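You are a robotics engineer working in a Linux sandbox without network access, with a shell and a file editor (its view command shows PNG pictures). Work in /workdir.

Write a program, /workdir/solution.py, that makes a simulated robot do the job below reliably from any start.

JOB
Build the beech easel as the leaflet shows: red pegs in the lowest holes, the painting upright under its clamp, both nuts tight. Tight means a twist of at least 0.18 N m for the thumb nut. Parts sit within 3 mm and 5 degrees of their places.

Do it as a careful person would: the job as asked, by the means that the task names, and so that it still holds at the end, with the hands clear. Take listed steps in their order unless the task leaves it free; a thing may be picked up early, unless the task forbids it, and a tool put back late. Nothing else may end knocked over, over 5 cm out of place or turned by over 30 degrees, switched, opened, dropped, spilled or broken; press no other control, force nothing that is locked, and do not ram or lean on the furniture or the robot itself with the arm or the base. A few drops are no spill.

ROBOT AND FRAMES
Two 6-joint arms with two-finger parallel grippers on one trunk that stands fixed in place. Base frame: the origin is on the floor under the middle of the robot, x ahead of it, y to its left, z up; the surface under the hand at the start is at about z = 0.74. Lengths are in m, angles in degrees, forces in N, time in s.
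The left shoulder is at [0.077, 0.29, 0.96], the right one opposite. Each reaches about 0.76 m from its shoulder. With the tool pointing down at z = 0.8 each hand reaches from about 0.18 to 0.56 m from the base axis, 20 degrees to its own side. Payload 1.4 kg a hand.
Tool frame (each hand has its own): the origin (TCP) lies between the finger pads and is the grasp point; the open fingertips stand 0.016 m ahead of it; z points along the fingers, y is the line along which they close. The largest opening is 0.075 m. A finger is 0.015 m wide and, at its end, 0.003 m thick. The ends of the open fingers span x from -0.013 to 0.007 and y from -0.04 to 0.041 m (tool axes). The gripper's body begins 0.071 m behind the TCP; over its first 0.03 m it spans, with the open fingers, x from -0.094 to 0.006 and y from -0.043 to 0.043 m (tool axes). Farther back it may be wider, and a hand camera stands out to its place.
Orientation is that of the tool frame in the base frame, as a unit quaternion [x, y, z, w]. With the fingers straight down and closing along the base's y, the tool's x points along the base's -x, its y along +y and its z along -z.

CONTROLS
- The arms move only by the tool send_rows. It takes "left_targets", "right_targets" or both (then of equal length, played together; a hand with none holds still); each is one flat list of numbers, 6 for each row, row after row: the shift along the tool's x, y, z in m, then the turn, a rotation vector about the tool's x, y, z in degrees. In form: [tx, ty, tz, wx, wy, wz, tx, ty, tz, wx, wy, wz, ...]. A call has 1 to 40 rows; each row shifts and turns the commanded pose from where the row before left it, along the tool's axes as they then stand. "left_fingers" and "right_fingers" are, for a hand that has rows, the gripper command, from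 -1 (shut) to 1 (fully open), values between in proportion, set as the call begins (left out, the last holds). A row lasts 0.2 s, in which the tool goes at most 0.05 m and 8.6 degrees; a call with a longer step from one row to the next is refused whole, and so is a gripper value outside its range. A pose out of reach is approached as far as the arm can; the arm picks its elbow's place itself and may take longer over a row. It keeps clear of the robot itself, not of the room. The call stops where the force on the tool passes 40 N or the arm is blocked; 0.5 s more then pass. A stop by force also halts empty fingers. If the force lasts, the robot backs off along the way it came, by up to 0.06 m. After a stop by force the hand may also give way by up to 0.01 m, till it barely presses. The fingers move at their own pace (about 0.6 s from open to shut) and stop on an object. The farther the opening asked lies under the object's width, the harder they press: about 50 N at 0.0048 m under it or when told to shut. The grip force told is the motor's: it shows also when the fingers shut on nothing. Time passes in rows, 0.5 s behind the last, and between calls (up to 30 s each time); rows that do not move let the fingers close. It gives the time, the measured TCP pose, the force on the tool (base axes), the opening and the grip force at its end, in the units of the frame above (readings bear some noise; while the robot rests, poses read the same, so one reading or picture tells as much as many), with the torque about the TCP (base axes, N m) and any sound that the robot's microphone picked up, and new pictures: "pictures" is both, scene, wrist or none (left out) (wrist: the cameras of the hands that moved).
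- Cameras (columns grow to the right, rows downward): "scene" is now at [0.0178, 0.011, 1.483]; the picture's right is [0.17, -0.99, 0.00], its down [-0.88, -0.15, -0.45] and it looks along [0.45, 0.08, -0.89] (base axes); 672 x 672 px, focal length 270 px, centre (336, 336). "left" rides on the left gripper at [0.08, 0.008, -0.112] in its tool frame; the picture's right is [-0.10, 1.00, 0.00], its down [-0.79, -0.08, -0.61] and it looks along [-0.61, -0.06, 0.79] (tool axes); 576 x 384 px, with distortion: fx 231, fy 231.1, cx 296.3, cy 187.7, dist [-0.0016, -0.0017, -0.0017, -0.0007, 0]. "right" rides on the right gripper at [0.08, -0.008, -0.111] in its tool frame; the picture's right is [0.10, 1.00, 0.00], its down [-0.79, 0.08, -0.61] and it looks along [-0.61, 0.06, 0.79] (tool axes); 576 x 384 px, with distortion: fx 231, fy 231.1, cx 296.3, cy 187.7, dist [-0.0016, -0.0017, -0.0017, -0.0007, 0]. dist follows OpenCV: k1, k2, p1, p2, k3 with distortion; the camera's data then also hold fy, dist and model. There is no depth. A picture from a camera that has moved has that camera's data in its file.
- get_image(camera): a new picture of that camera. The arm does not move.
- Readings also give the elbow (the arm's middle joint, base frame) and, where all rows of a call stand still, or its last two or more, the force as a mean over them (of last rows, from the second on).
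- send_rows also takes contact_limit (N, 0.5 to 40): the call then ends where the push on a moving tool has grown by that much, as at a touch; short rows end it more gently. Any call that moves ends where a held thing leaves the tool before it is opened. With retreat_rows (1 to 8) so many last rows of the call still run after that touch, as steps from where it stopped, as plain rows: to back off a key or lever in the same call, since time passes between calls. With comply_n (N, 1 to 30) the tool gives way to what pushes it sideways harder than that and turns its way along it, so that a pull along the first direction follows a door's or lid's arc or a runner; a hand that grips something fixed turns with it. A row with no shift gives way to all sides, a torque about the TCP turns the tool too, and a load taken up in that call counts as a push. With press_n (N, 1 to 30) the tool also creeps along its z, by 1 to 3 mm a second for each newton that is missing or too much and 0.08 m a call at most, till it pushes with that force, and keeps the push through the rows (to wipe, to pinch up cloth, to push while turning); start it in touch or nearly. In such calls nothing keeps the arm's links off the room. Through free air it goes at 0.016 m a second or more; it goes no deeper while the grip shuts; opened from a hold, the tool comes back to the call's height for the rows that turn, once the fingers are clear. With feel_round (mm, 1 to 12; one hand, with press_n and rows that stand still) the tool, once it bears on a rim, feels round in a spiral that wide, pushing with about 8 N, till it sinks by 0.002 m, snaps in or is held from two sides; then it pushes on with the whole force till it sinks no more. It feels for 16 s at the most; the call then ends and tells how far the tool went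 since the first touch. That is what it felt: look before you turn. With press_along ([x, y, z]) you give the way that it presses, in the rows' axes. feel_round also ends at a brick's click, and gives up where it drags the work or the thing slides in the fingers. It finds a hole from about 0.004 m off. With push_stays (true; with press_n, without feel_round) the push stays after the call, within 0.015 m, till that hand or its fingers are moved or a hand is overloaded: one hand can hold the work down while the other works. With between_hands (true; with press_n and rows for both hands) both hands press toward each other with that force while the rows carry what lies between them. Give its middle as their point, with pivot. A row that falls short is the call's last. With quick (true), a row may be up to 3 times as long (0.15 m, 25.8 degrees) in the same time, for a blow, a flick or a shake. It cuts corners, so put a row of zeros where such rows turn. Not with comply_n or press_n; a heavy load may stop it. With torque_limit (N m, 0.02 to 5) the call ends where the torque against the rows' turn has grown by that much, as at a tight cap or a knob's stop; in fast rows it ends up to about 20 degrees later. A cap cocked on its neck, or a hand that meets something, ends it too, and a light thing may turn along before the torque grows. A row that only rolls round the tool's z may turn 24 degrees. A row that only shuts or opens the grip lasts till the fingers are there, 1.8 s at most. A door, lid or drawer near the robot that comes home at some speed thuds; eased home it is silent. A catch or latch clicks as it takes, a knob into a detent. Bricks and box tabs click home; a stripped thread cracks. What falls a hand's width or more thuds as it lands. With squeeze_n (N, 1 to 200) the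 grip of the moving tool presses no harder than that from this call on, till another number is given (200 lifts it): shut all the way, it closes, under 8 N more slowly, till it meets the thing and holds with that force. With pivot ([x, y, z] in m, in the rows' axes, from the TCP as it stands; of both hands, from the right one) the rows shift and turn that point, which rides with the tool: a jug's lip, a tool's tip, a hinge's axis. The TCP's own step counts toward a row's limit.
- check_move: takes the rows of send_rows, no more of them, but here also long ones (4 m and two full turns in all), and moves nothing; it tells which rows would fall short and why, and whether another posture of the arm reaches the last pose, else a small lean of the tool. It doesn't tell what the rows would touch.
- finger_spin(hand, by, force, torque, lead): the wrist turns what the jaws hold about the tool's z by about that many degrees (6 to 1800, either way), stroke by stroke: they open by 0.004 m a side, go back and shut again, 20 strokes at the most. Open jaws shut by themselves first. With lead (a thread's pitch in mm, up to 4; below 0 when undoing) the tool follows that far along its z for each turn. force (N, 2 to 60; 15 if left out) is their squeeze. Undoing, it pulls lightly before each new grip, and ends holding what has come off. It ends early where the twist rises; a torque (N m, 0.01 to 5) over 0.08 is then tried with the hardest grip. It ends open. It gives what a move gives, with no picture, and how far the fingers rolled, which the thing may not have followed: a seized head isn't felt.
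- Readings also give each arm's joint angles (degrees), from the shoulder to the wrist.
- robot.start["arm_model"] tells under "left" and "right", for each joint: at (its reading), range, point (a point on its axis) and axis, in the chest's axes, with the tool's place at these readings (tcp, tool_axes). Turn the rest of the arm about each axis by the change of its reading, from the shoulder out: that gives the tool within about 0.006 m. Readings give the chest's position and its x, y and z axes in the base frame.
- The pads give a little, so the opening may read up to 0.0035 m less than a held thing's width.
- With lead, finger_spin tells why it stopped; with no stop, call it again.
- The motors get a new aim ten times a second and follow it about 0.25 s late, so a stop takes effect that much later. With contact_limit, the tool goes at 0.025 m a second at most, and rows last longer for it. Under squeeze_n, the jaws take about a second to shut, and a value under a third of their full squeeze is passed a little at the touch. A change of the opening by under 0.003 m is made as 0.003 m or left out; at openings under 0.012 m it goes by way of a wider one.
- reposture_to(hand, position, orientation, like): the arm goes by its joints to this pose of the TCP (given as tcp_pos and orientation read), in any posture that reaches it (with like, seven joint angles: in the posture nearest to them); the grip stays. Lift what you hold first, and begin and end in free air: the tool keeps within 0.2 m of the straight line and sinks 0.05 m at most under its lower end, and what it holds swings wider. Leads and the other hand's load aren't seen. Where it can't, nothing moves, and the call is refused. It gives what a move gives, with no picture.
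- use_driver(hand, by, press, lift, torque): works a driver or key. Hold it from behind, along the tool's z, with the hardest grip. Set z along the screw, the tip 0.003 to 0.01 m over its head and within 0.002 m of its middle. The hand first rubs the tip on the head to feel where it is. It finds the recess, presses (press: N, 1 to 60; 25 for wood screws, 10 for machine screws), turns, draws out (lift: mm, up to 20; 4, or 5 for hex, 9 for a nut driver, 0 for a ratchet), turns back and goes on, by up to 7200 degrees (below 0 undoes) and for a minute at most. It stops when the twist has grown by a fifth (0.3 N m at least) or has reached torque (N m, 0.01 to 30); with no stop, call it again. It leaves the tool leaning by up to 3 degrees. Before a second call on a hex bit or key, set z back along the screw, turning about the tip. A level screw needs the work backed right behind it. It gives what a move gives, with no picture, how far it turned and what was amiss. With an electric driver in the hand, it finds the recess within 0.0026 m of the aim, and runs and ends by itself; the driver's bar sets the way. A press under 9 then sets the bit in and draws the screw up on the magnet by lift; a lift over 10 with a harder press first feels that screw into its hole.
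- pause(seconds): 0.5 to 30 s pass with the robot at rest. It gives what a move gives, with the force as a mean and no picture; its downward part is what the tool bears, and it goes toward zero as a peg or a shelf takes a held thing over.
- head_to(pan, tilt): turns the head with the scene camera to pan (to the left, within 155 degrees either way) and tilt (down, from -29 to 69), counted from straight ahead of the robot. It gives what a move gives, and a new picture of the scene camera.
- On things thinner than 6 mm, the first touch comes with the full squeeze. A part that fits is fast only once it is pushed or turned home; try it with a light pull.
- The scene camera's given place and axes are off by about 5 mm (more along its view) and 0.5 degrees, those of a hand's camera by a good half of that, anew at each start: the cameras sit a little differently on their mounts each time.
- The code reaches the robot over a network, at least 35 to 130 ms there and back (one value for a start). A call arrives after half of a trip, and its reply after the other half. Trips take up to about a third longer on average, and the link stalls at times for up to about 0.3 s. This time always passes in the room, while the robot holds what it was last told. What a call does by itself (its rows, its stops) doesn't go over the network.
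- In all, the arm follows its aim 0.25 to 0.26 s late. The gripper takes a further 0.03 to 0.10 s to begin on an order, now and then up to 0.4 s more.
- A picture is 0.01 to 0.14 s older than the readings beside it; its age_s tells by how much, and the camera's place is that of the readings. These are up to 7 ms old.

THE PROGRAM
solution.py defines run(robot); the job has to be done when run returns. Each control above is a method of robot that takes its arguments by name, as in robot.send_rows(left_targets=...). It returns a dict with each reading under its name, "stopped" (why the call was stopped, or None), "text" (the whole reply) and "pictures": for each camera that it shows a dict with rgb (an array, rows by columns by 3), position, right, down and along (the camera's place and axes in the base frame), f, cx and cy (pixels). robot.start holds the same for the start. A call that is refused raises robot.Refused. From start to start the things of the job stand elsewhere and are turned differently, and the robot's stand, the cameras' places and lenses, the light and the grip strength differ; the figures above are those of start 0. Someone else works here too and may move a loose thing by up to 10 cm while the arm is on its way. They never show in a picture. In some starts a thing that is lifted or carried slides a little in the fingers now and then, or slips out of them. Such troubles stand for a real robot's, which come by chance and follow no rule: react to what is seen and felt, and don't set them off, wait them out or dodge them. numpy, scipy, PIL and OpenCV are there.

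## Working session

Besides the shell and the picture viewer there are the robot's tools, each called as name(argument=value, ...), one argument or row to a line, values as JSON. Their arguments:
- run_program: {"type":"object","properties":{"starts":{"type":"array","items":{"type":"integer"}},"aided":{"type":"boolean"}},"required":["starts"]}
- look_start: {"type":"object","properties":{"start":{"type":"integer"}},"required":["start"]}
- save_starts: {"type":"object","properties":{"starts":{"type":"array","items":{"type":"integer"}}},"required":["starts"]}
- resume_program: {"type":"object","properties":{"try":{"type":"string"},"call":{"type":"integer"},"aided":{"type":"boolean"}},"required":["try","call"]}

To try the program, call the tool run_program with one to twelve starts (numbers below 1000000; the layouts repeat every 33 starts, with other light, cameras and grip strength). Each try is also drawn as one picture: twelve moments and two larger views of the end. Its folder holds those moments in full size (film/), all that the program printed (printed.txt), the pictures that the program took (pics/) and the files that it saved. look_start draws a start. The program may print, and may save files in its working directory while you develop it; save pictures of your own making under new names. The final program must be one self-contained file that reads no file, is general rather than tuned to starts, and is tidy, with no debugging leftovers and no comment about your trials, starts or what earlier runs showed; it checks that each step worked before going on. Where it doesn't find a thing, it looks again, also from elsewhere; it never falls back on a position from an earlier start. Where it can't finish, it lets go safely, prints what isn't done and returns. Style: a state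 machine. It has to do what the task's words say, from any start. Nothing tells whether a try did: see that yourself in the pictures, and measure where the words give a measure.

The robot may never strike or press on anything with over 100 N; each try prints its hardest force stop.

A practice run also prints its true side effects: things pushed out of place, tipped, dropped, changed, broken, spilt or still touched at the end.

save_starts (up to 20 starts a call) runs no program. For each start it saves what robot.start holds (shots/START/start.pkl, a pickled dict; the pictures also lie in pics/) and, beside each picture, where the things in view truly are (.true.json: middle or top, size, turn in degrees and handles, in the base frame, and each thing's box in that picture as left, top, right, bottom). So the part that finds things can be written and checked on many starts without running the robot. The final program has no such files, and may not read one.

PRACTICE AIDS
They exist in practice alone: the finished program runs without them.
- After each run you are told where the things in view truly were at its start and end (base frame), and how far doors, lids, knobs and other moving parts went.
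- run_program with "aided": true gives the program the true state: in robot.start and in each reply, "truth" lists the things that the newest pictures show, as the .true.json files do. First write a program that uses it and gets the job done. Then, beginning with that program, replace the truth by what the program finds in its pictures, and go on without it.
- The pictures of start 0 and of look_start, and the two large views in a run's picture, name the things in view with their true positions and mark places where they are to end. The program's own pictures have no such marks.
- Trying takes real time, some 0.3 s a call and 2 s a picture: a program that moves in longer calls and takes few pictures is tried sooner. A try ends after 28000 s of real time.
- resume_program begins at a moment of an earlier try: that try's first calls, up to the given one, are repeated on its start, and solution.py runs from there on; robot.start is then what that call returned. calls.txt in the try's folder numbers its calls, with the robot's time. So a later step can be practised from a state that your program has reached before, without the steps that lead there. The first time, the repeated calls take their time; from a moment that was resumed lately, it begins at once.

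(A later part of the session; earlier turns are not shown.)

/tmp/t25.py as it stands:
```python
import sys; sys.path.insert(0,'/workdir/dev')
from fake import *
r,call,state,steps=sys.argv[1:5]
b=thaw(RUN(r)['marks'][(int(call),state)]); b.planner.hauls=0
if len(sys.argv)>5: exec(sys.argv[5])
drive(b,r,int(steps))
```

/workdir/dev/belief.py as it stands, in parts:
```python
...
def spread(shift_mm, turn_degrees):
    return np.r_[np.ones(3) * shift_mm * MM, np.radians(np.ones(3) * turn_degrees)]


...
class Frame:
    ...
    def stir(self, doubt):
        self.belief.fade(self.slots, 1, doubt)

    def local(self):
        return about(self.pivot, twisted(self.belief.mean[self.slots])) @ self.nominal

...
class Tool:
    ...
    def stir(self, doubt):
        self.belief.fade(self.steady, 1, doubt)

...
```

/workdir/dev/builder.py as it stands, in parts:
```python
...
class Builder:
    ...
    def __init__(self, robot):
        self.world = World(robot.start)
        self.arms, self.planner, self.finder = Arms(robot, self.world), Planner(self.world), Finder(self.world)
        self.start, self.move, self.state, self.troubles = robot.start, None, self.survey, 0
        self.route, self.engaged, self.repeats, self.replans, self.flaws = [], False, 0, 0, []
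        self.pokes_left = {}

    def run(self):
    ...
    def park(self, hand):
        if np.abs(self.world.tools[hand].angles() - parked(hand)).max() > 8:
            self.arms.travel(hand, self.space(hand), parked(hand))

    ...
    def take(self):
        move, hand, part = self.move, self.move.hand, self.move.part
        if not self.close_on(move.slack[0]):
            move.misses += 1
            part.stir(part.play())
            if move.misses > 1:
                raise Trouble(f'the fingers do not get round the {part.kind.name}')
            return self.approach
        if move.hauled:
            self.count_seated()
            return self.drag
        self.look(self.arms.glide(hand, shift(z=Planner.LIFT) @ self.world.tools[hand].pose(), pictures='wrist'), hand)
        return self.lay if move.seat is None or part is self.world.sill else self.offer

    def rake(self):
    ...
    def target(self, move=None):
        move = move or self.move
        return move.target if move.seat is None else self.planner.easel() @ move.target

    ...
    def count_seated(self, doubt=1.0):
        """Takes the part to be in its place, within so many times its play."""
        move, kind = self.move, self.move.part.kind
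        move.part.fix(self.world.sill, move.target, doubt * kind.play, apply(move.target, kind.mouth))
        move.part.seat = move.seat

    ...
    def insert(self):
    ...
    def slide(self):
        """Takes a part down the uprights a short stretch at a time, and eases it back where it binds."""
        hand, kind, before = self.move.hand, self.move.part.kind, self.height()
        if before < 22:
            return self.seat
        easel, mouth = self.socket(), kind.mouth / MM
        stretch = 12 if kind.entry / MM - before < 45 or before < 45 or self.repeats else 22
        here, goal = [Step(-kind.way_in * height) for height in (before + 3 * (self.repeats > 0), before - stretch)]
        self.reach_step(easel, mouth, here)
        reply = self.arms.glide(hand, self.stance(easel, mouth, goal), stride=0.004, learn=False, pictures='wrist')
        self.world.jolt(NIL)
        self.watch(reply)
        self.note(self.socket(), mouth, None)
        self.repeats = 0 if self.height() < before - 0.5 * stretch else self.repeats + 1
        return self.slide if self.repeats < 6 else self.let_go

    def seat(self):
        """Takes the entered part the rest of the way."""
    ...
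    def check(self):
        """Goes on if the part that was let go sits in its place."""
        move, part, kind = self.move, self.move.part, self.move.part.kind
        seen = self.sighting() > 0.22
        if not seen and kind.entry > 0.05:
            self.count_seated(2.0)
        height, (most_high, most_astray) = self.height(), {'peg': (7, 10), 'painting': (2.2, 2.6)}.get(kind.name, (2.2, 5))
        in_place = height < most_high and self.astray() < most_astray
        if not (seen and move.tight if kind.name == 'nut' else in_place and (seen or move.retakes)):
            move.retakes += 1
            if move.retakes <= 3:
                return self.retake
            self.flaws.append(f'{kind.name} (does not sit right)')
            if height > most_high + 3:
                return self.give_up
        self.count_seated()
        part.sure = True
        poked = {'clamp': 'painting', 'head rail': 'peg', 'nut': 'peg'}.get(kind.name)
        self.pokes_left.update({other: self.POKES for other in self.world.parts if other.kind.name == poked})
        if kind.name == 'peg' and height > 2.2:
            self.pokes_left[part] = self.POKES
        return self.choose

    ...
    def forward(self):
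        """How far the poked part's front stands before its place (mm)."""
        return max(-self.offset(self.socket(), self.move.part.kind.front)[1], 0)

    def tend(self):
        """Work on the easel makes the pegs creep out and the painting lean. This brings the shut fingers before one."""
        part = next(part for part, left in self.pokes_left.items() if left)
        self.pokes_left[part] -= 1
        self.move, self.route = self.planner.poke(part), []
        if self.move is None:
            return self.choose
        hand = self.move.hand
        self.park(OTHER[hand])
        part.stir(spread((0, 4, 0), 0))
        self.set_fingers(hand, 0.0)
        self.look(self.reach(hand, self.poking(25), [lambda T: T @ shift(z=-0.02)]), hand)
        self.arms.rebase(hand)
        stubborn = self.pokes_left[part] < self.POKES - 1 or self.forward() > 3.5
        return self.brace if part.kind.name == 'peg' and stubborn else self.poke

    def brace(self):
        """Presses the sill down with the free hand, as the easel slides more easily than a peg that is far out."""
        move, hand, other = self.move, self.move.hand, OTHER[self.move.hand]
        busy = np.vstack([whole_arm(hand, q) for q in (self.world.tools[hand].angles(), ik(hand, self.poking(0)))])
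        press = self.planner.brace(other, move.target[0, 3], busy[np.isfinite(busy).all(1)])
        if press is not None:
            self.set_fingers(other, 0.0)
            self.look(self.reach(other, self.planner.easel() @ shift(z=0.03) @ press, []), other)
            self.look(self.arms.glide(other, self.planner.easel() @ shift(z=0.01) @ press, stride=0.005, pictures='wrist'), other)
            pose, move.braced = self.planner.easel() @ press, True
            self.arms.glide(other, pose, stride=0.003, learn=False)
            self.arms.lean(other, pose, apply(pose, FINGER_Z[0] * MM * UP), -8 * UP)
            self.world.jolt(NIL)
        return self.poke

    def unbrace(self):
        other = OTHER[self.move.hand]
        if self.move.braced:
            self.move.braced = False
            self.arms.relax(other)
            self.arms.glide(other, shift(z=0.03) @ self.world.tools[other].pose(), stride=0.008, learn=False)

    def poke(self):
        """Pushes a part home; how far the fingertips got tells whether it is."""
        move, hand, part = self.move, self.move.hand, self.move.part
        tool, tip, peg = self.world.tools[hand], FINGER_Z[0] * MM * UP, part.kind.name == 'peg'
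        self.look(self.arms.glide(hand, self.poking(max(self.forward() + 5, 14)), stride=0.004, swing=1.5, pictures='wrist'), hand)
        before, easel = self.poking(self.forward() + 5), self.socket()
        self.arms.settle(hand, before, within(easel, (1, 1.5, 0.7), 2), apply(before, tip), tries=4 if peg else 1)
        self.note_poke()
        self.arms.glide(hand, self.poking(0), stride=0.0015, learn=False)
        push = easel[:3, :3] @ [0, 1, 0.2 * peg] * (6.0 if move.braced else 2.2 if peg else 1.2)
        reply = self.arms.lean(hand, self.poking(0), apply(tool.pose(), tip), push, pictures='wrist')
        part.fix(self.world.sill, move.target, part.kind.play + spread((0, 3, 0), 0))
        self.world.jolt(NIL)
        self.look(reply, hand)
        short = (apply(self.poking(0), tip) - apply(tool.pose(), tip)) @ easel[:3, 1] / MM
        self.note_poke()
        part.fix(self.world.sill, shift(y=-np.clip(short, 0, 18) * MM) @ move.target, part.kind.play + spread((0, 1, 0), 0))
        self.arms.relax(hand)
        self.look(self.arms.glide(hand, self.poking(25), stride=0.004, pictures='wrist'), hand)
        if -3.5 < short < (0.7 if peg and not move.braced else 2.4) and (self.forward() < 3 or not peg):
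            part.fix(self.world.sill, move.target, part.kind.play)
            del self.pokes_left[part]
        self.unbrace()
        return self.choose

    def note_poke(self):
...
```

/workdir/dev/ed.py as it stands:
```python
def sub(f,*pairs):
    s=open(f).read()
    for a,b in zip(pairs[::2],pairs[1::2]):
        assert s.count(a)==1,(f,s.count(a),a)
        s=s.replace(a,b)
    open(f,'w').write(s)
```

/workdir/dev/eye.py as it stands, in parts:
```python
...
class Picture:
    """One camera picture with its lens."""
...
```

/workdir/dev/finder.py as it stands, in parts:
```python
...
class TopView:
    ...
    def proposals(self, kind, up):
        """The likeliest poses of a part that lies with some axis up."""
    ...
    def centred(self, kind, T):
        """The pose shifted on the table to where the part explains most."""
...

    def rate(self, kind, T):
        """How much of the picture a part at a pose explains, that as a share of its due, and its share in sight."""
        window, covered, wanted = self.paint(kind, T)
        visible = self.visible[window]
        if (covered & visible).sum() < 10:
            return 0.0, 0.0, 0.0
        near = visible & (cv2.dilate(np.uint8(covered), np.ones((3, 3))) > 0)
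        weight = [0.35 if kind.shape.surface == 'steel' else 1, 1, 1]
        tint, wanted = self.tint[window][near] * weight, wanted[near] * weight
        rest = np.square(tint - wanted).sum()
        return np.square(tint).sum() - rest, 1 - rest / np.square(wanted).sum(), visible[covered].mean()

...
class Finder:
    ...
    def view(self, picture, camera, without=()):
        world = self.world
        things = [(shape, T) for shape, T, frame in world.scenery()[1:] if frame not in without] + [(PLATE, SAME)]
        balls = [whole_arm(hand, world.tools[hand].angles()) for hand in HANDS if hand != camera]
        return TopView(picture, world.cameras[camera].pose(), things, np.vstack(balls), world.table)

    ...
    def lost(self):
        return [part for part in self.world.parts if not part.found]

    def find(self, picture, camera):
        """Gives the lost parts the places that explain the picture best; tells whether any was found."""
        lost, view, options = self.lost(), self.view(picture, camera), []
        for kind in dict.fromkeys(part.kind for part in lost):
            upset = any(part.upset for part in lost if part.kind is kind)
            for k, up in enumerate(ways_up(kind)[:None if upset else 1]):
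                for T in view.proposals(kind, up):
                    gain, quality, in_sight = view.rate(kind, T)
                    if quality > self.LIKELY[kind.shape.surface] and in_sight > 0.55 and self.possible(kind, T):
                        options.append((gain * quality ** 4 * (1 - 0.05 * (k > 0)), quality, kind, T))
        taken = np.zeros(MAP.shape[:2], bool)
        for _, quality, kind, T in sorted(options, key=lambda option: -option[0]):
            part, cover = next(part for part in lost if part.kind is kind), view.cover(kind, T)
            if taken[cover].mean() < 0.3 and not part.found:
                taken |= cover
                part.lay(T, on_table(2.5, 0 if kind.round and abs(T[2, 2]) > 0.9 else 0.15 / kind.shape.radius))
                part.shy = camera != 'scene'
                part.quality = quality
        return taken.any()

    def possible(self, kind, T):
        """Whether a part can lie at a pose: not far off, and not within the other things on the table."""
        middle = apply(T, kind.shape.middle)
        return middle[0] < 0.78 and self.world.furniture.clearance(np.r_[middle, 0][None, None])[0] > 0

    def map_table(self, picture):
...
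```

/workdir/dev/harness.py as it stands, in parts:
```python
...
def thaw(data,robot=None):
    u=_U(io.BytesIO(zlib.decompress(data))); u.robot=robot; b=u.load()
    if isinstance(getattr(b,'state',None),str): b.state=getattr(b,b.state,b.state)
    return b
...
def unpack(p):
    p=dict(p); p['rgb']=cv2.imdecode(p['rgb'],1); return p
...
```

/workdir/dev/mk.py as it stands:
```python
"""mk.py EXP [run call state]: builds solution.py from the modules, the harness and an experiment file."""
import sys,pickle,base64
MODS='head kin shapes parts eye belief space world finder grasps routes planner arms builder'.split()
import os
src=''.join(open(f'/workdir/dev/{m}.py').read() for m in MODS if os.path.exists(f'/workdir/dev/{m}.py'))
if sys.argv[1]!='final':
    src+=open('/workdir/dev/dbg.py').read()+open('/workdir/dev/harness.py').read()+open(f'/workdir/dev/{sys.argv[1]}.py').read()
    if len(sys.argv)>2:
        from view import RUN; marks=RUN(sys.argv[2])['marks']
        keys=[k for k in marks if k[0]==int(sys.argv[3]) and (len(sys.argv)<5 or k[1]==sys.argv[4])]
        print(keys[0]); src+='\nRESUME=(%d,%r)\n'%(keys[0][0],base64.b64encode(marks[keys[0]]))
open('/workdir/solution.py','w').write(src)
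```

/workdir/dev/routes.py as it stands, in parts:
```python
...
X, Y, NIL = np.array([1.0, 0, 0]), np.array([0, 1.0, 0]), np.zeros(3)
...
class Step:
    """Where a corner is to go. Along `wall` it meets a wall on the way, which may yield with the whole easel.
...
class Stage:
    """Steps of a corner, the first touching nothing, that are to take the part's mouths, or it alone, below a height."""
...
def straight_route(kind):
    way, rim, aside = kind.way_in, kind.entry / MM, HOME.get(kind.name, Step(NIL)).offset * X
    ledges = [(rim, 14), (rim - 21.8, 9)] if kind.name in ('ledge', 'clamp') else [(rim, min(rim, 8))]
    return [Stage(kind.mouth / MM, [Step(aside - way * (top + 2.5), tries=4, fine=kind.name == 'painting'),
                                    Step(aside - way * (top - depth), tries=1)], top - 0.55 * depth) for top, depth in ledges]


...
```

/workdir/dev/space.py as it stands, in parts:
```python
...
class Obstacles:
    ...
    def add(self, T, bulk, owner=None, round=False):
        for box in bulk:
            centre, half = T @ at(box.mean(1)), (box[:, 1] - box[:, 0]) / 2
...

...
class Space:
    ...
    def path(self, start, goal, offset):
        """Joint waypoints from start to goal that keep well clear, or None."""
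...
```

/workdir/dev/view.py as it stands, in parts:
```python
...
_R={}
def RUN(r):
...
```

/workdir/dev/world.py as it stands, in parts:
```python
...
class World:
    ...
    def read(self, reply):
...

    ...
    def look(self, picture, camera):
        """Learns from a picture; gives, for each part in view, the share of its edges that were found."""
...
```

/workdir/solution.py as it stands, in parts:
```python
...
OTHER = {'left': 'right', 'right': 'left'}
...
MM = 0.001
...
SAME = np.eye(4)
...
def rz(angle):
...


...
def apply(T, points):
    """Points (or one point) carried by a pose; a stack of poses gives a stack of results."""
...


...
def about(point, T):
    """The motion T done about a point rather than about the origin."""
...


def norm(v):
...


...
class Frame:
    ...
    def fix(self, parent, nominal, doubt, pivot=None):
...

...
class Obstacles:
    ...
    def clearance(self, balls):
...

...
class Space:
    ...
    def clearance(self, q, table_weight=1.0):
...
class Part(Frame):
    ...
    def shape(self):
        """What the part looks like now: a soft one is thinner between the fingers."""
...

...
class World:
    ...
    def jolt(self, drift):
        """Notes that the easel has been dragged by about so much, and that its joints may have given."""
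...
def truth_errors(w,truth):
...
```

```bash
cd /workdir/dev; for s in 58 59 61 62 63 64 65 67 68 69 72; do echo -n "$s: "; grep -A7 "poke painting" ../runs/050_start$s/out.txt | grep "   poke" | awk 'NR%2==0' | cut -c1-50 | tr '\n' ' '; grep -A8 "insert painting" ../runs/050_start$s/out.txt | grep "1.2 0 0 /" | cut -c1-60 | tr '\n' ' '; grep -A4 "seat painting" ../runs/050_start$s/out.txt | grep SEEN | cut -c1-60; done
cat > /tmp/t31.py <<'E'
import sys; sys.path.insert(0,'/workdir/dev')
from view import *; from view import _R
for s in sys.argv[1:]:
    r='050_start'+s; R=RUN(r); ks=list(R['marks']); row=''
    for i,k in enumerate(ks):
        if k[1]!='poke' or thaw(R['marks'][k]).move.part.kind.name!='painting': continue
        for L in [L for L in R['looks'] if k[0]<L[0]<=ks[i+1][0]]:
            b=thaw(L[2]); w=b.world; c=[p for p in w.parts if p.kind.name=='clamp'][0]
            c.stir(spread((0,0,3),0)); sup=w.look(Picture(unpack(L[3])),L[1])
            row+=' %d h=%.1f s=%.2f'%(L[0],(c.local()[2,3]-c.kind.seats[0][2,3])*1e3,sup.get(c,-1))
        break
    print(s,row,flush=True); del _R[r]
E
python3 /tmp/t31.py 68 58 59 61 62 > /tmp/o1 2>&1 & python3 /tmp/t31.py 69 63 64 65 72 > /tmp/o2 2>&1; wait; cat /tmp/o1 /tmp/o2; sed -n 510,533p planner.py; sed -n 1,28p routes.py
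```

```text
58:    poke #641 tip [-0.  -0.7 -0. ] out 0.0  F [-1.     #583 r0 1.2 0 0 / 0 0 0  at 1.6 0.6 1.6 / 0.4 -0.1 -0.2      #587 r0 SEEN h=0.4  at 0.6 1.4 0.3 / 1 0.1 0.1  F 1 1 2
59:    poke #643 tip [-0.9 -2.1 -0.3] out 0.0  F [ 0.     #559 r0 1.2 0 0 / 0 0 0  at 1.6 -4.5 2.1 / 0.2 0.4 -0.2      #573 r0 1.2 0 0 / 0 0 0  at 0.2 -1.8 -0.8 / 0.4 0.1 -0.1     #577 r0 SEEN h=0.4  at -0.4 0.2 0.3 / 1.3 0.1 0.4  F 0 0 
61:    poke #716 tip [1.  0.3 1.1] out 0.0  F [ 0. -0.    #658 r0 1.2 0 0 / 0 0 0  at 2.2 1.6 2.6 / 0.2 -0.2 -0  F     #662 r0 SEEN h=0.8  at -0.1 2.4 0.6 / 0.9 0.2 -0.1  F 0 0
62:    poke #692 tip [ 0.1 -1.7  0.4] out 0.0  F [ 1.     #630 r0 1.2 0 0 / 0 0 0  at -0 -2.9 -1 / 0.4 0.2 -0  F -1    #634 r0 SEEN h=0.9  at -0.4 -1.9 0.6 / 0.8 0.3 -0.1  F -0
63:    poke #618 tip [-2.  -0.1  1.2] out 0.0  F [-1.     #560 r0 1.2 0 0 / 0 0 0  at 1 0 0.2 / 0.2 -0.2 -0.3  F 0     #564 r0 SEEN h=0.8  at -1 2.9 0.7 / 1.4 0.1 -0.6  F -0 -0
64:    poke #608 tip [-0.5 -1.1  2.2] out 0.0  F [-1.     #549 r0 1.2 0 0 / 0 0 0  at -0.7 -1.9 -0.2 / -0 0 -0.1  F    #553 r0 SEEN h=0.4  at -1.9 0 0.3 / 0.8 0.1 0.1  F -1 -0 
65:    poke #618 tip [-2.2 -0.7  0.4] out 0.0  F [-1.     #559 r0 1.2 0 0 / 0 0 0  at 2.5 1.1 0.4 / 0.7 -0.5 0  F -    #563 r0 SEEN h=1.0  at 0.9 3.6 0.8 / 1.4 0.2 -0.4  F 1 1 
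67:    poke #938 tip [ 0.7 -1.2  0.5] out 0.0  F [-0.     #839 r0 1.2 0 0 / 0 0 0  at 2.3 -0.4 4.1 / 0 -0.1 -0.1  F    #853 r0 1.2 0 0 / 0 0 0  at 1.6 1.2 5.9 / 0.9 -0.5 0.3  F    #872 r0 1.2 0 0 / 0 0 0  at -0 -2.3 0.1 / -1.2 0.3 -0.3      #876 r0 SEEN h=-0.1  at -0.7 -0.3 -0.1 / 0.7 0 0.5  F 0 1
68:    poke #750 tip [-0.5 -1.2 -0.3] out 0.0  F [ 1.     #693 r0 1.2 0 0 / 0 0 0  at -1.3 -2.4 -0.5 / -0.1 -0 0.1     #697 r0 SEEN h=-0.3  at -0.8 -1.7 -0.3 / 0.6 -0 0  F -0 0
69:    poke #699 tip [-1.1 -1.5  1.4] out 0.0  F [-0.     #637 r0 1.2 0 0 / 0 0 0  at -0.1 -3.5 0.3 / -0.3 0.2 -0      #641 r0 SEEN h=0.2  at -0.3 -2 0.1 / 0.6 -0 -0.2  F 2 2 4
72:    poke #746 tip [2.1 1.2 0.7] out 0.0  F [-1. -1.    #677 r0 1.2 0 0 / 0 0 0  at 0.5 -0.1 1.1 / -0 -0.4 -0.2      #681 r0 SEEN h=0.4  at -1.2 2.3 0.4 / 0.9 -0 0.3  F 1 0 1
68  747 h=1.1 s=0.48 750 h=5.6 s=0.30 752 h=0.3 s=0.50
58  638 h=1.7 s=0.61 641 h=-1.3 s=0.69 643 h=-0.4 s=0.63
59  640 h=0.9 s=0.58 643 h=-0.4 s=0.59 645 h=0.2 s=0.55
61  713 h=-0.9 s=0.44 716 h=0.2 s=0.60 718 h=1.1 s=0.42
62  689 h=0.3 s=0.60 692 h=-0.8 s=0.61 694 h=0.6 s=0.53
69  696 h=-0.4 s=0.52 699 h=5.8 s=0.32 701 h=3.2 s=0.47
63  615 h=0.3 s=0.65 618 h=-1.7 s=0.65 620 h=1.1 s=0.55
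64  605 h=1.5 s=0.53 608 h=-0.1 s=0.52 610 h=0.8 s=0.55
65  615 h=0.0 s=0.54 618 h=-1.3 s=0.60 620 h=-0.0 s=0.59
72  743 h=-0.7 s=0.55 746 h=0.3 s=0.51 748 h=-1.0 s=0.59
        return cheapest(moves)

    def poke(self, part):
        """A move that pushes a seated part home with the shut fingers, or None."""
        seat, moves = part.kind.seats[part.seat], []
        for hand in HANDS:
            poses, cost = self.pokes(part.kind, part.seat, hand, self.obstacles([part]))
            grasp = Grasps(inv(seat) @ poses[cost.argmin()], 0.0, 0.008, 0.0)
            moves += [Move(cost.min(), part, hand, grasp, (0, 0), SAME, seat, part.seat)] * int(cost.min() < np.inf)
        return cheapest(moves)

    def brace(self, hand, x, busy):
        """The tool's pose (easel's frame) in which the shut fingers press the sill down near some x, or None."""
        tools = fingertips(-UP, np.r_[0:360:20.0], (35, 45, 55, 65, 80), np.r_[0:360:30.0])[0]
        along = np.repeat([-85, -28, 0, 28, 85], len(tools)) * MM
        poses = shift(along, 0.002, 0.028) @ np.tile(tools, (5, 1, 1))
        ways = self.easel() @ shift(z=np.array([0.03, 0.01])) @ poses[:, None]
        cost = reach_cost(hand, ways, self.offset(hand)) + np.square((along - x) / 0.05)
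        some = np.nonzero(np.isfinite(cost))[0]
        if len(some):
            room = Space(hand, 0.0, self.obstacles(), other=busy).clearance(ik(hand, ways[some]).reshape(-1, 6), 2.0)
            cost[some] += room_cost(room.reshape(-1, 2).min(1) - 0.003) + body_cost(hand, ways[some, 1])
        return poses[cost.argmin()] if cost.min() < np.inf else None



# ---------------------------------------------------------------- ways into the seats
# A tight joint is entered tilted: one corner is dipped in beside its place, slid to the wall, sunk and righted.
# Offsets from the seat are in mm and tilts are rotation vectors, both in the easel's axes.

X, Y, NIL = np.array([1.0, 0, 0]), np.array([0, 1.0, 0]), np.zeros(3)


@dataclass
class Step:
    """Where a corner is to go. Along `wall` it meets a wall on the way, which may yield with the whole easel.

    A fine step is checked by a look and set again; a dip is made by the shoulder alone, so that it stays in line.
    With `press` (N) the part bears on a rim and is wiped along it to the wall.
    """
    offset: np.ndarray
    tilt: np.ndarray = (0, 0, 0)
    wall: np.ndarray = (0, 0, 0)
    tries: int = 2
    press: float = 0.0
    fine: bool = False
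    dip: bool = False


@dataclass
class Stage:
    """Steps of a corner, the first touching nothing, that are to take the part's mouths, or it alone, below a height."""
```

```bash
cd /workdir/dev; python3 - <<'E'
from ed import sub
sub('finder.py','''                for T in view.proposals(kind, up):
                    gain, quality, in_sight = view.rate(kind, T)
                    if quality > self.LIKELY[kind.shape.surface] and in_sight > 0.55 and self.possible(kind, T):
''','''                for T in view.proposals(kind, up):
                    gain, quality, in_sight = view.rate(kind, T)
                    if -0.15 < quality - self.LIKELY[kind.shape.surface] < 0 and not kind.round:
                        T = view.aligned(kind, T)
                        gain, quality, in_sight = view.rate(kind, T)
                    if quality > self.LIKELY[kind.shape.surface] and in_sight > 0.55 and self.possible(kind, T, quality):
''','''    def possible(self, kind, T):
        """Whether a part can lie at a pose: not far off, and not within the other things on the table."""
        middle = apply(T, kind.shape.middle)
        return middle[0] < 0.78 and self.world.furniture.clearance(np.r_[middle, 0][None, None])[0] > 0
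''','''    def possible(self, kind, T, quality):
        """Whether a part can lie at a pose: not far off, and not within the other things on the table unless it is plain to see."""
        middle, plain = apply(T, kind.shape.middle), quality > 0.95 and not kind.round
        return middle[0] < 0.78 and (plain or self.world.furniture.clearance(np.r_[middle, 0][None, None])[0] > 0)
''','''    def rate(self, kind, T):''','''    def aligned(self, kind, T):
        """The pose turned a little on the table to where the part explains most."""
        poses = about(apply(T, kind.shape.middle), rz(np.arange(-15, 16, 5))) @ T
        return max((self.centred(kind, pose) for pose in poses), key=lambda pose: self.rate(kind, pose)[0])

    def rate(self, kind, T):''')
sub('routes.py','''    return [Stage(kind.mouth / MM, [Step(aside - way * (top + 2.5), tries=4, fine=kind.name == 'painting'),
                                    Step(aside - way * (top - depth), tries=1)], top - 0.55 * depth) for top, depth in ledges]
''','''    rearward = [Step(aside + (0, 2, 2.5), tries=3)] * (kind.name == 'painting')
    return [Stage(kind.mouth / MM, [Step(aside - way * (top + 2.5), tries=4, fine=bool(rearward)), *rearward,
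                                    Step(aside + 2 * Y * bool(rearward) - way * (top - depth), tries=1)], top - 0.55 * depth)
            for top, depth in ledges]
''')
sub('builder.py','''        self.pokes_left = {}
''','''        self.pokes_left, self.clamping = {}, None
''','''        if move.hauled:
            self.count_seated()
            return self.drag
''','''        if move.hauled:
            self.count_seated()
            return self.drag
        if move is self.clamping:
            return self.seat
''','''        poked = {'clamp': 'painting', 'head rail': 'peg', 'nut': 'peg'}.get(kind.name)
''','''        if kind.name == 'clamp':
            self.clamping = move
        poked = {'painting': 'painting', 'clamp': 'painting', 'head rail': 'peg', 'nut': 'peg'}.get(kind.name)
''','''        stubborn = self.pokes_left[part] < self.POKES - 1 or self.forward() > 3.5
        return self.brace if part.kind.name == 'peg' and stubborn else self.poke
''','''        stubborn = self.pokes_left[part] < self.POKES - 1
        needs_hold = stubborn or self.forward() > 3.5 if part.kind.name == 'peg' else stubborn and self.clamping
        return self.brace if needs_hold else self.poke
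''','''as the easel slides more easily than a peg that is far out."""''','''as the easel slides more easily than a part that sticks."""''',
'''        self.world.jolt(NIL)
        self.look(reply, hand)
        short =''','''        self.world.jolt(NIL)
        clamp = self.clamping.part if self.clamping and not peg else None
        if clamp:
            clamp.stir(spread((0, 0, 3), 0))
        self.look(reply, hand)
        jammed = clamp and clamp.local()[2, 3] - self.clamping.target[2, 3] > 2.8 * MM
        short =''','''        if -3.5 < short < (0.7 if peg and not move.braced else 2.4) and (self.forward() < 3 or not peg):
            part.fix(self.world.sill, move.target, part.kind.play)
            del self.pokes_left[part]
        self.unbrace()
        return self.choose
''','''        if -3.5 < short < (0.7 if peg and not move.braced else 2.4) and (self.forward() < 3 or not peg) and not jammed:
            part.fix(self.world.sill, move.target, part.kind.play)
            del self.pokes_left[part]
        self.unbrace()
        return self.press_clamp if jammed and self.pokes_left[part] < self.POKES - 1 and self.clamping.retakes < 2 else self.choose

    def press_clamp(self):
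        """Goes back to a clamp that has stayed up after the painting was pushed from under its lip."""
        self.move = move = self.clamping
        move.swing, move.slack, move.watched, move.retakes = SAME, (move.slack[1],) * 2, False, move.retakes + 1
        self.park(OTHER[move.hand])
        return self.approach
''')
sub('mk.py','''if sys.argv[1]!='final':''','''if sys.argv[1]=='final':
    import re
    src=re.sub(r'    def (note|tell|note_poke)\\(self[^\\n]*\\n        pass\\n\\n','',src)
    src=re.sub(r'\\n *(self\\.(note|tell|note_poke)\\(|part\\.quality = )[^\\n]*','',src)
else:''')
E
sed -i 's/^if len(sys.argv)>5: exec/b.clamping=getattr(b,"clamping",None)\nif len(sys.argv)>5: exec/' /tmp/t25.py
cat > /tmp/t32.py <<'E'
import sys; sys.path.insert(0,'/workdir/dev')
from view import *
import time
for s in sys.argv[1:]:
    L=RUN('050_start'+s)['looks'][0]; b=thaw(L[2]); w=b.world; pic=Picture(unpack(L[3])); t=time.time(); w.look(pic,'scene')
    while b.finder.lost() and b.finder.find(pic,'scene'): w.look(pic,'scene')
    print(s,'lost',[p.kind.name for p in b.finder.lost()],'worst',max(norm(d) for p,d,_ in truth_errors(w,L[4])).round(0),'n',len(truth_errors(w,L[4])),'%.0fs'%(time.time()-t),flush=True)
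    import view; del view._R['050_start'+s]
E
(python3 /tmp/t32.py 60 68 69 67 58 59 2>&1 | grep -v "  find" > /tmp/o1) &
C='b.clamping=thaw(RUN(r)["marks"][(687,"check")]).move; b.clamping.part=[p for p in b.world.parts if p.kind.name=="clamp"][0]; b.clamping.part.nominal=shift(z=0.005)@b.clamping.part.nominal'
(python3 /tmp/t25.py 050_start69 688 tend 16 "$C" 2>&1 | grep -v "look#\|settle\|eye2" | tail -24; echo; python3 /tmp/t25.py 050_start69 624 offer 9 'b.world.__class__.look=lambda s,*a: (setattr(s,"support",{p:1 for p in s.parts}),s.support)[1]' 2>&1 | grep -v "look#\|settle\|eye2" | tail -22) > /tmp/o2; wait; cat /tmp/o1 /tmp/o2
python3 mk.py final; cd ..; python3 -m pyflakes solution.py 2>&1 | head; python3 -c "
import sys; sys.path.insert(0,'/workdir'); import solution; print('ok')"; grep -n "note\|tell(\|\.quality\|print(\|open(" solution.py; wc solution.py; head -20 solution.py
```

```text
60 lost [] worst 19.0 n 15 9s
68 lost ['upright'] worst 15.0 n 14 11s
69 lost [] worst 14.0 n 15 10s
67 lost [] worst 13.0 n 15 10s
58 lost [] worst 15.0 n 15 10s
59 lost [] worst 10.0 n 15 9s
#0 tend
#7 poke
   poke #9 tip [ -0.1 -11.3   0.1] out 6.3  F [ 0.  0. -1.]
   poke #11 tip [-1.8  2.2  1.7] out 0.0  F [ 0.  0. -1.]
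#13 choose
#13 tend
#15 brace
#21 poke
   poke #23 tip [-0.4 -5.1  0.5] out 0.0 BRACED F [ 0.  0. -1.]
   poke #25 tip [-7.6  9.6  7.3] out 0.0 BRACED F [ 0.  0. -1.]
#29 press_clamp
#31 approach
#35 take
#39 seat
   #40 r0 SEEN h=-2.9  at -1.4 -3.4 -3.3 / -0.5 0.4 0  F 0 0 -1
#40 release
#43 check
#43 choose
#43 tend
#48 poke
   poke #50 tip [-0.4 -5.1  0.5] out 0.0  F [ 0.  0. -1.]
   poke #52 tip [-1.6  1.9  1.1] out 0.0  F [ 0.  0. -1.]
#54 choose

#0 offer
#3 look_on
#4 align
#7 insert
   #8 r0 1.2 0 9.5 / 0 0 0  at 1.2 -0 9.6 / -0.1 0.2 -1.1  F 0 0 -1
   #10 r0 1.2 0 9.5 / 0 0 0  at 1.2 -0 9.6 / -0.1 0.2 -1.1  F 0 0 -1
   #11 r0 1.2 2 2.5 / 0 0 0  at 1.2 1.9 2.6 / 0.2 0.1 0  F 0 0 -1
   #12 r0 1.2 2 0 / 0 0 0  at 1.3 2.1 1.4 / 2.3 3.2 0  F 0 0 -1
   #14 r0 SEEN h=4.8  at 1.1 2.4 1.7 / 2.3 3.2 0  F 0 0 -1
#14 withdraw
#15 offer
#15 align
#18 insert
   #19 r0 1.2 0 9.5 / 0 0 0  at 1.2 -0 9.6 / -0.1 0.2 -1.2  F 0 0 -1
   #21 r0 1.2 0 9.5 / 0 0 0  at 1.2 -0 9.6 / -0.1 0.2 -1.2  F 0 0 -1
   #22 r0 1.2 2 2.5 / 0 0 0  at 1.2 1.9 2.5 / 0.2 0.1 0  F 0 0 -1
   #23 r0 1.2 2 0 / 0 0 0  at 1.3 2.1 1.4 / 2.3 3.2 0  F 0 0 -1
   #25 r0 SEEN h=4.7  at 1.1 2.3 1.6 / 2.3 3.2 0  F 0 0 -1
#25 withdraw
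python3.13: No module named pyflakes
ok
2553:            print(f'Trouble: {trouble}.')
2560:        """Learns from the picture in a reply, and notes the loose parts that are not where they were."""
3288:        print(f'Not done: {", ".join(undone)}.' if undone else 'Done: the easel is built.')
  3292  20569 174106 solution.py
"""Builds the beech easel from the loose parts on the table."""
import contextlib
import functools
import itertools
import math
from dataclasses import dataclass, field

import cv2
import numpy as np
from scipy.interpolate import RegularGridInterpolator
from scipy.ndimage import maximum_filter1d
from scipy.spatial import ConvexHull
from scipy.spatial.transform import Rotation


class Trouble(Exception):
    """A step did not go as it should."""


# ---------------------------------------------------------------- poses and kinematics
```

```bash
cd /workdir/dev; cp bak050/routes.py routes.py; python3 - <<'E'
from ed import sub
sub('builder.py','''(6.0 if move.braced else 2.2 if peg else 1.2)''','''((6.0 if peg else 4.0) if move.braced else 2.2 if peg else 1.2)''')
E
python3 /tmp/t25.py 050_start69 644 check 4 'b.world.__class__.look=lambda s,*a: (setattr(s,"support",{p:1 for p in s.parts}),s.support)[1]; b.world.support={b.move.part:1}' 2>&1 | grep -v "look#\|settle\|eye2" | tail -8
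python3 mk.py final; mkdir -p bak051; cp head.py kin.py shapes.py parts.py eye.py belief.py space.py world.py finder.py grasps.py routes.py planner.py arms.py builder.py ../solution.py bak051/; cd ..; python3 - <<'E'
import sys,pickle,glob; sys.path.insert(0,'/workdir'); import solution, dis, builtins, types
names=set()
def walk(c):
    for i in dis.get_instructions(c):
        if i.opname=='LOAD_GLOBAL': names.add(i.argval)
    for k in c.co_consts:
        if isinstance(k,types.CodeType): walk(k)
walk(compile(open('solution.py').read(),'s','exec'))
print('undefined:',[n for n in names if not hasattr(solution,n) and not hasattr(builtins,n)])
E
sed -n '/def reach_step/,/def offer/p;/def screw/,/def regrip/p' solution.py | tail -32
```

```text
#0 check
#1 choose
#1 tend
#6 poke
   poke #8 tip [-0.2 -4.9  0.4] out 0.0  F [ 0.  0. -1.]
   poke #10 tip [-1.   1.7  1.1] out 0.0  F [ 0.  0. -1.]
undefined: []
        pose, now, above = self.stance(easel, corner, step), self.world.tools[hand].pose(), (self.offset(easel, corner) - step.offset)[2] * MM
        if step.dip:
            self.arms.dip(hand, self.point(corner), above)
        elif step.press:
            way = ik(hand, np.vstack([line(now, shift(z=-above) @ now, 0.0015), line(shift(z=-above) @ now, pose, 0.0015)]))
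            self.arms.wipe(hand, way, self.point(corner), step.press, easel[:3, :3] @ step.wall,
                           lambda: easel[:3, :3] @ (self.offset(easel, corner) - step.offset) * MM)
        else:
            self.arms.settle(hand, pose, tolerance, self.point(corner), step.tries)

    def offer(self):
    def screw(self):
        """One stroke. Near the thread's end it goes in short steps and presses, so that the easel does not turn along."""
        move, hand, late = self.move, self.move.hand, self.nearly_down()
        self.arms.grip(hand, 0.0, squeeze_n=60 if late else 12)
        if self.empty():
            raise Trouble('the nut is not on its stud')
        way, angle = self.arc(-200, self.height(), 4 if late else 7.5)
        way, move.turned, move.strokes = np.vstack([way[:1], way[:1], way]), move.turned + angle, move.strokes + 1
        aims = np.array(self.arms.lead(hand, way)[0])
        push = np.array([self.arms.beyond(hand, q, -UP * min(k + 1, 3) / 3) for k, q in enumerate(way)])
        for rows in np.array_split(np.arange(len(way)), len(way) // 3 if late else 1):
            reply = self.arms.send(hand, aims[rows] + push[rows] * (14 + 4 * move.loaded if late else 3))
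            twist_felt = reply[hand + '_wrist_torque'][2]
            move.loaded = move.loaded + 1 if twist_felt > 0.18 else 0
            if twist_felt > TIGHT or move.loaded > 3:
                return self.tight
        if move.turned > 3600 or move.strokes > 45:
            raise Trouble('the nut does not run down')
        return self.regrip

    def regrip(self):
```

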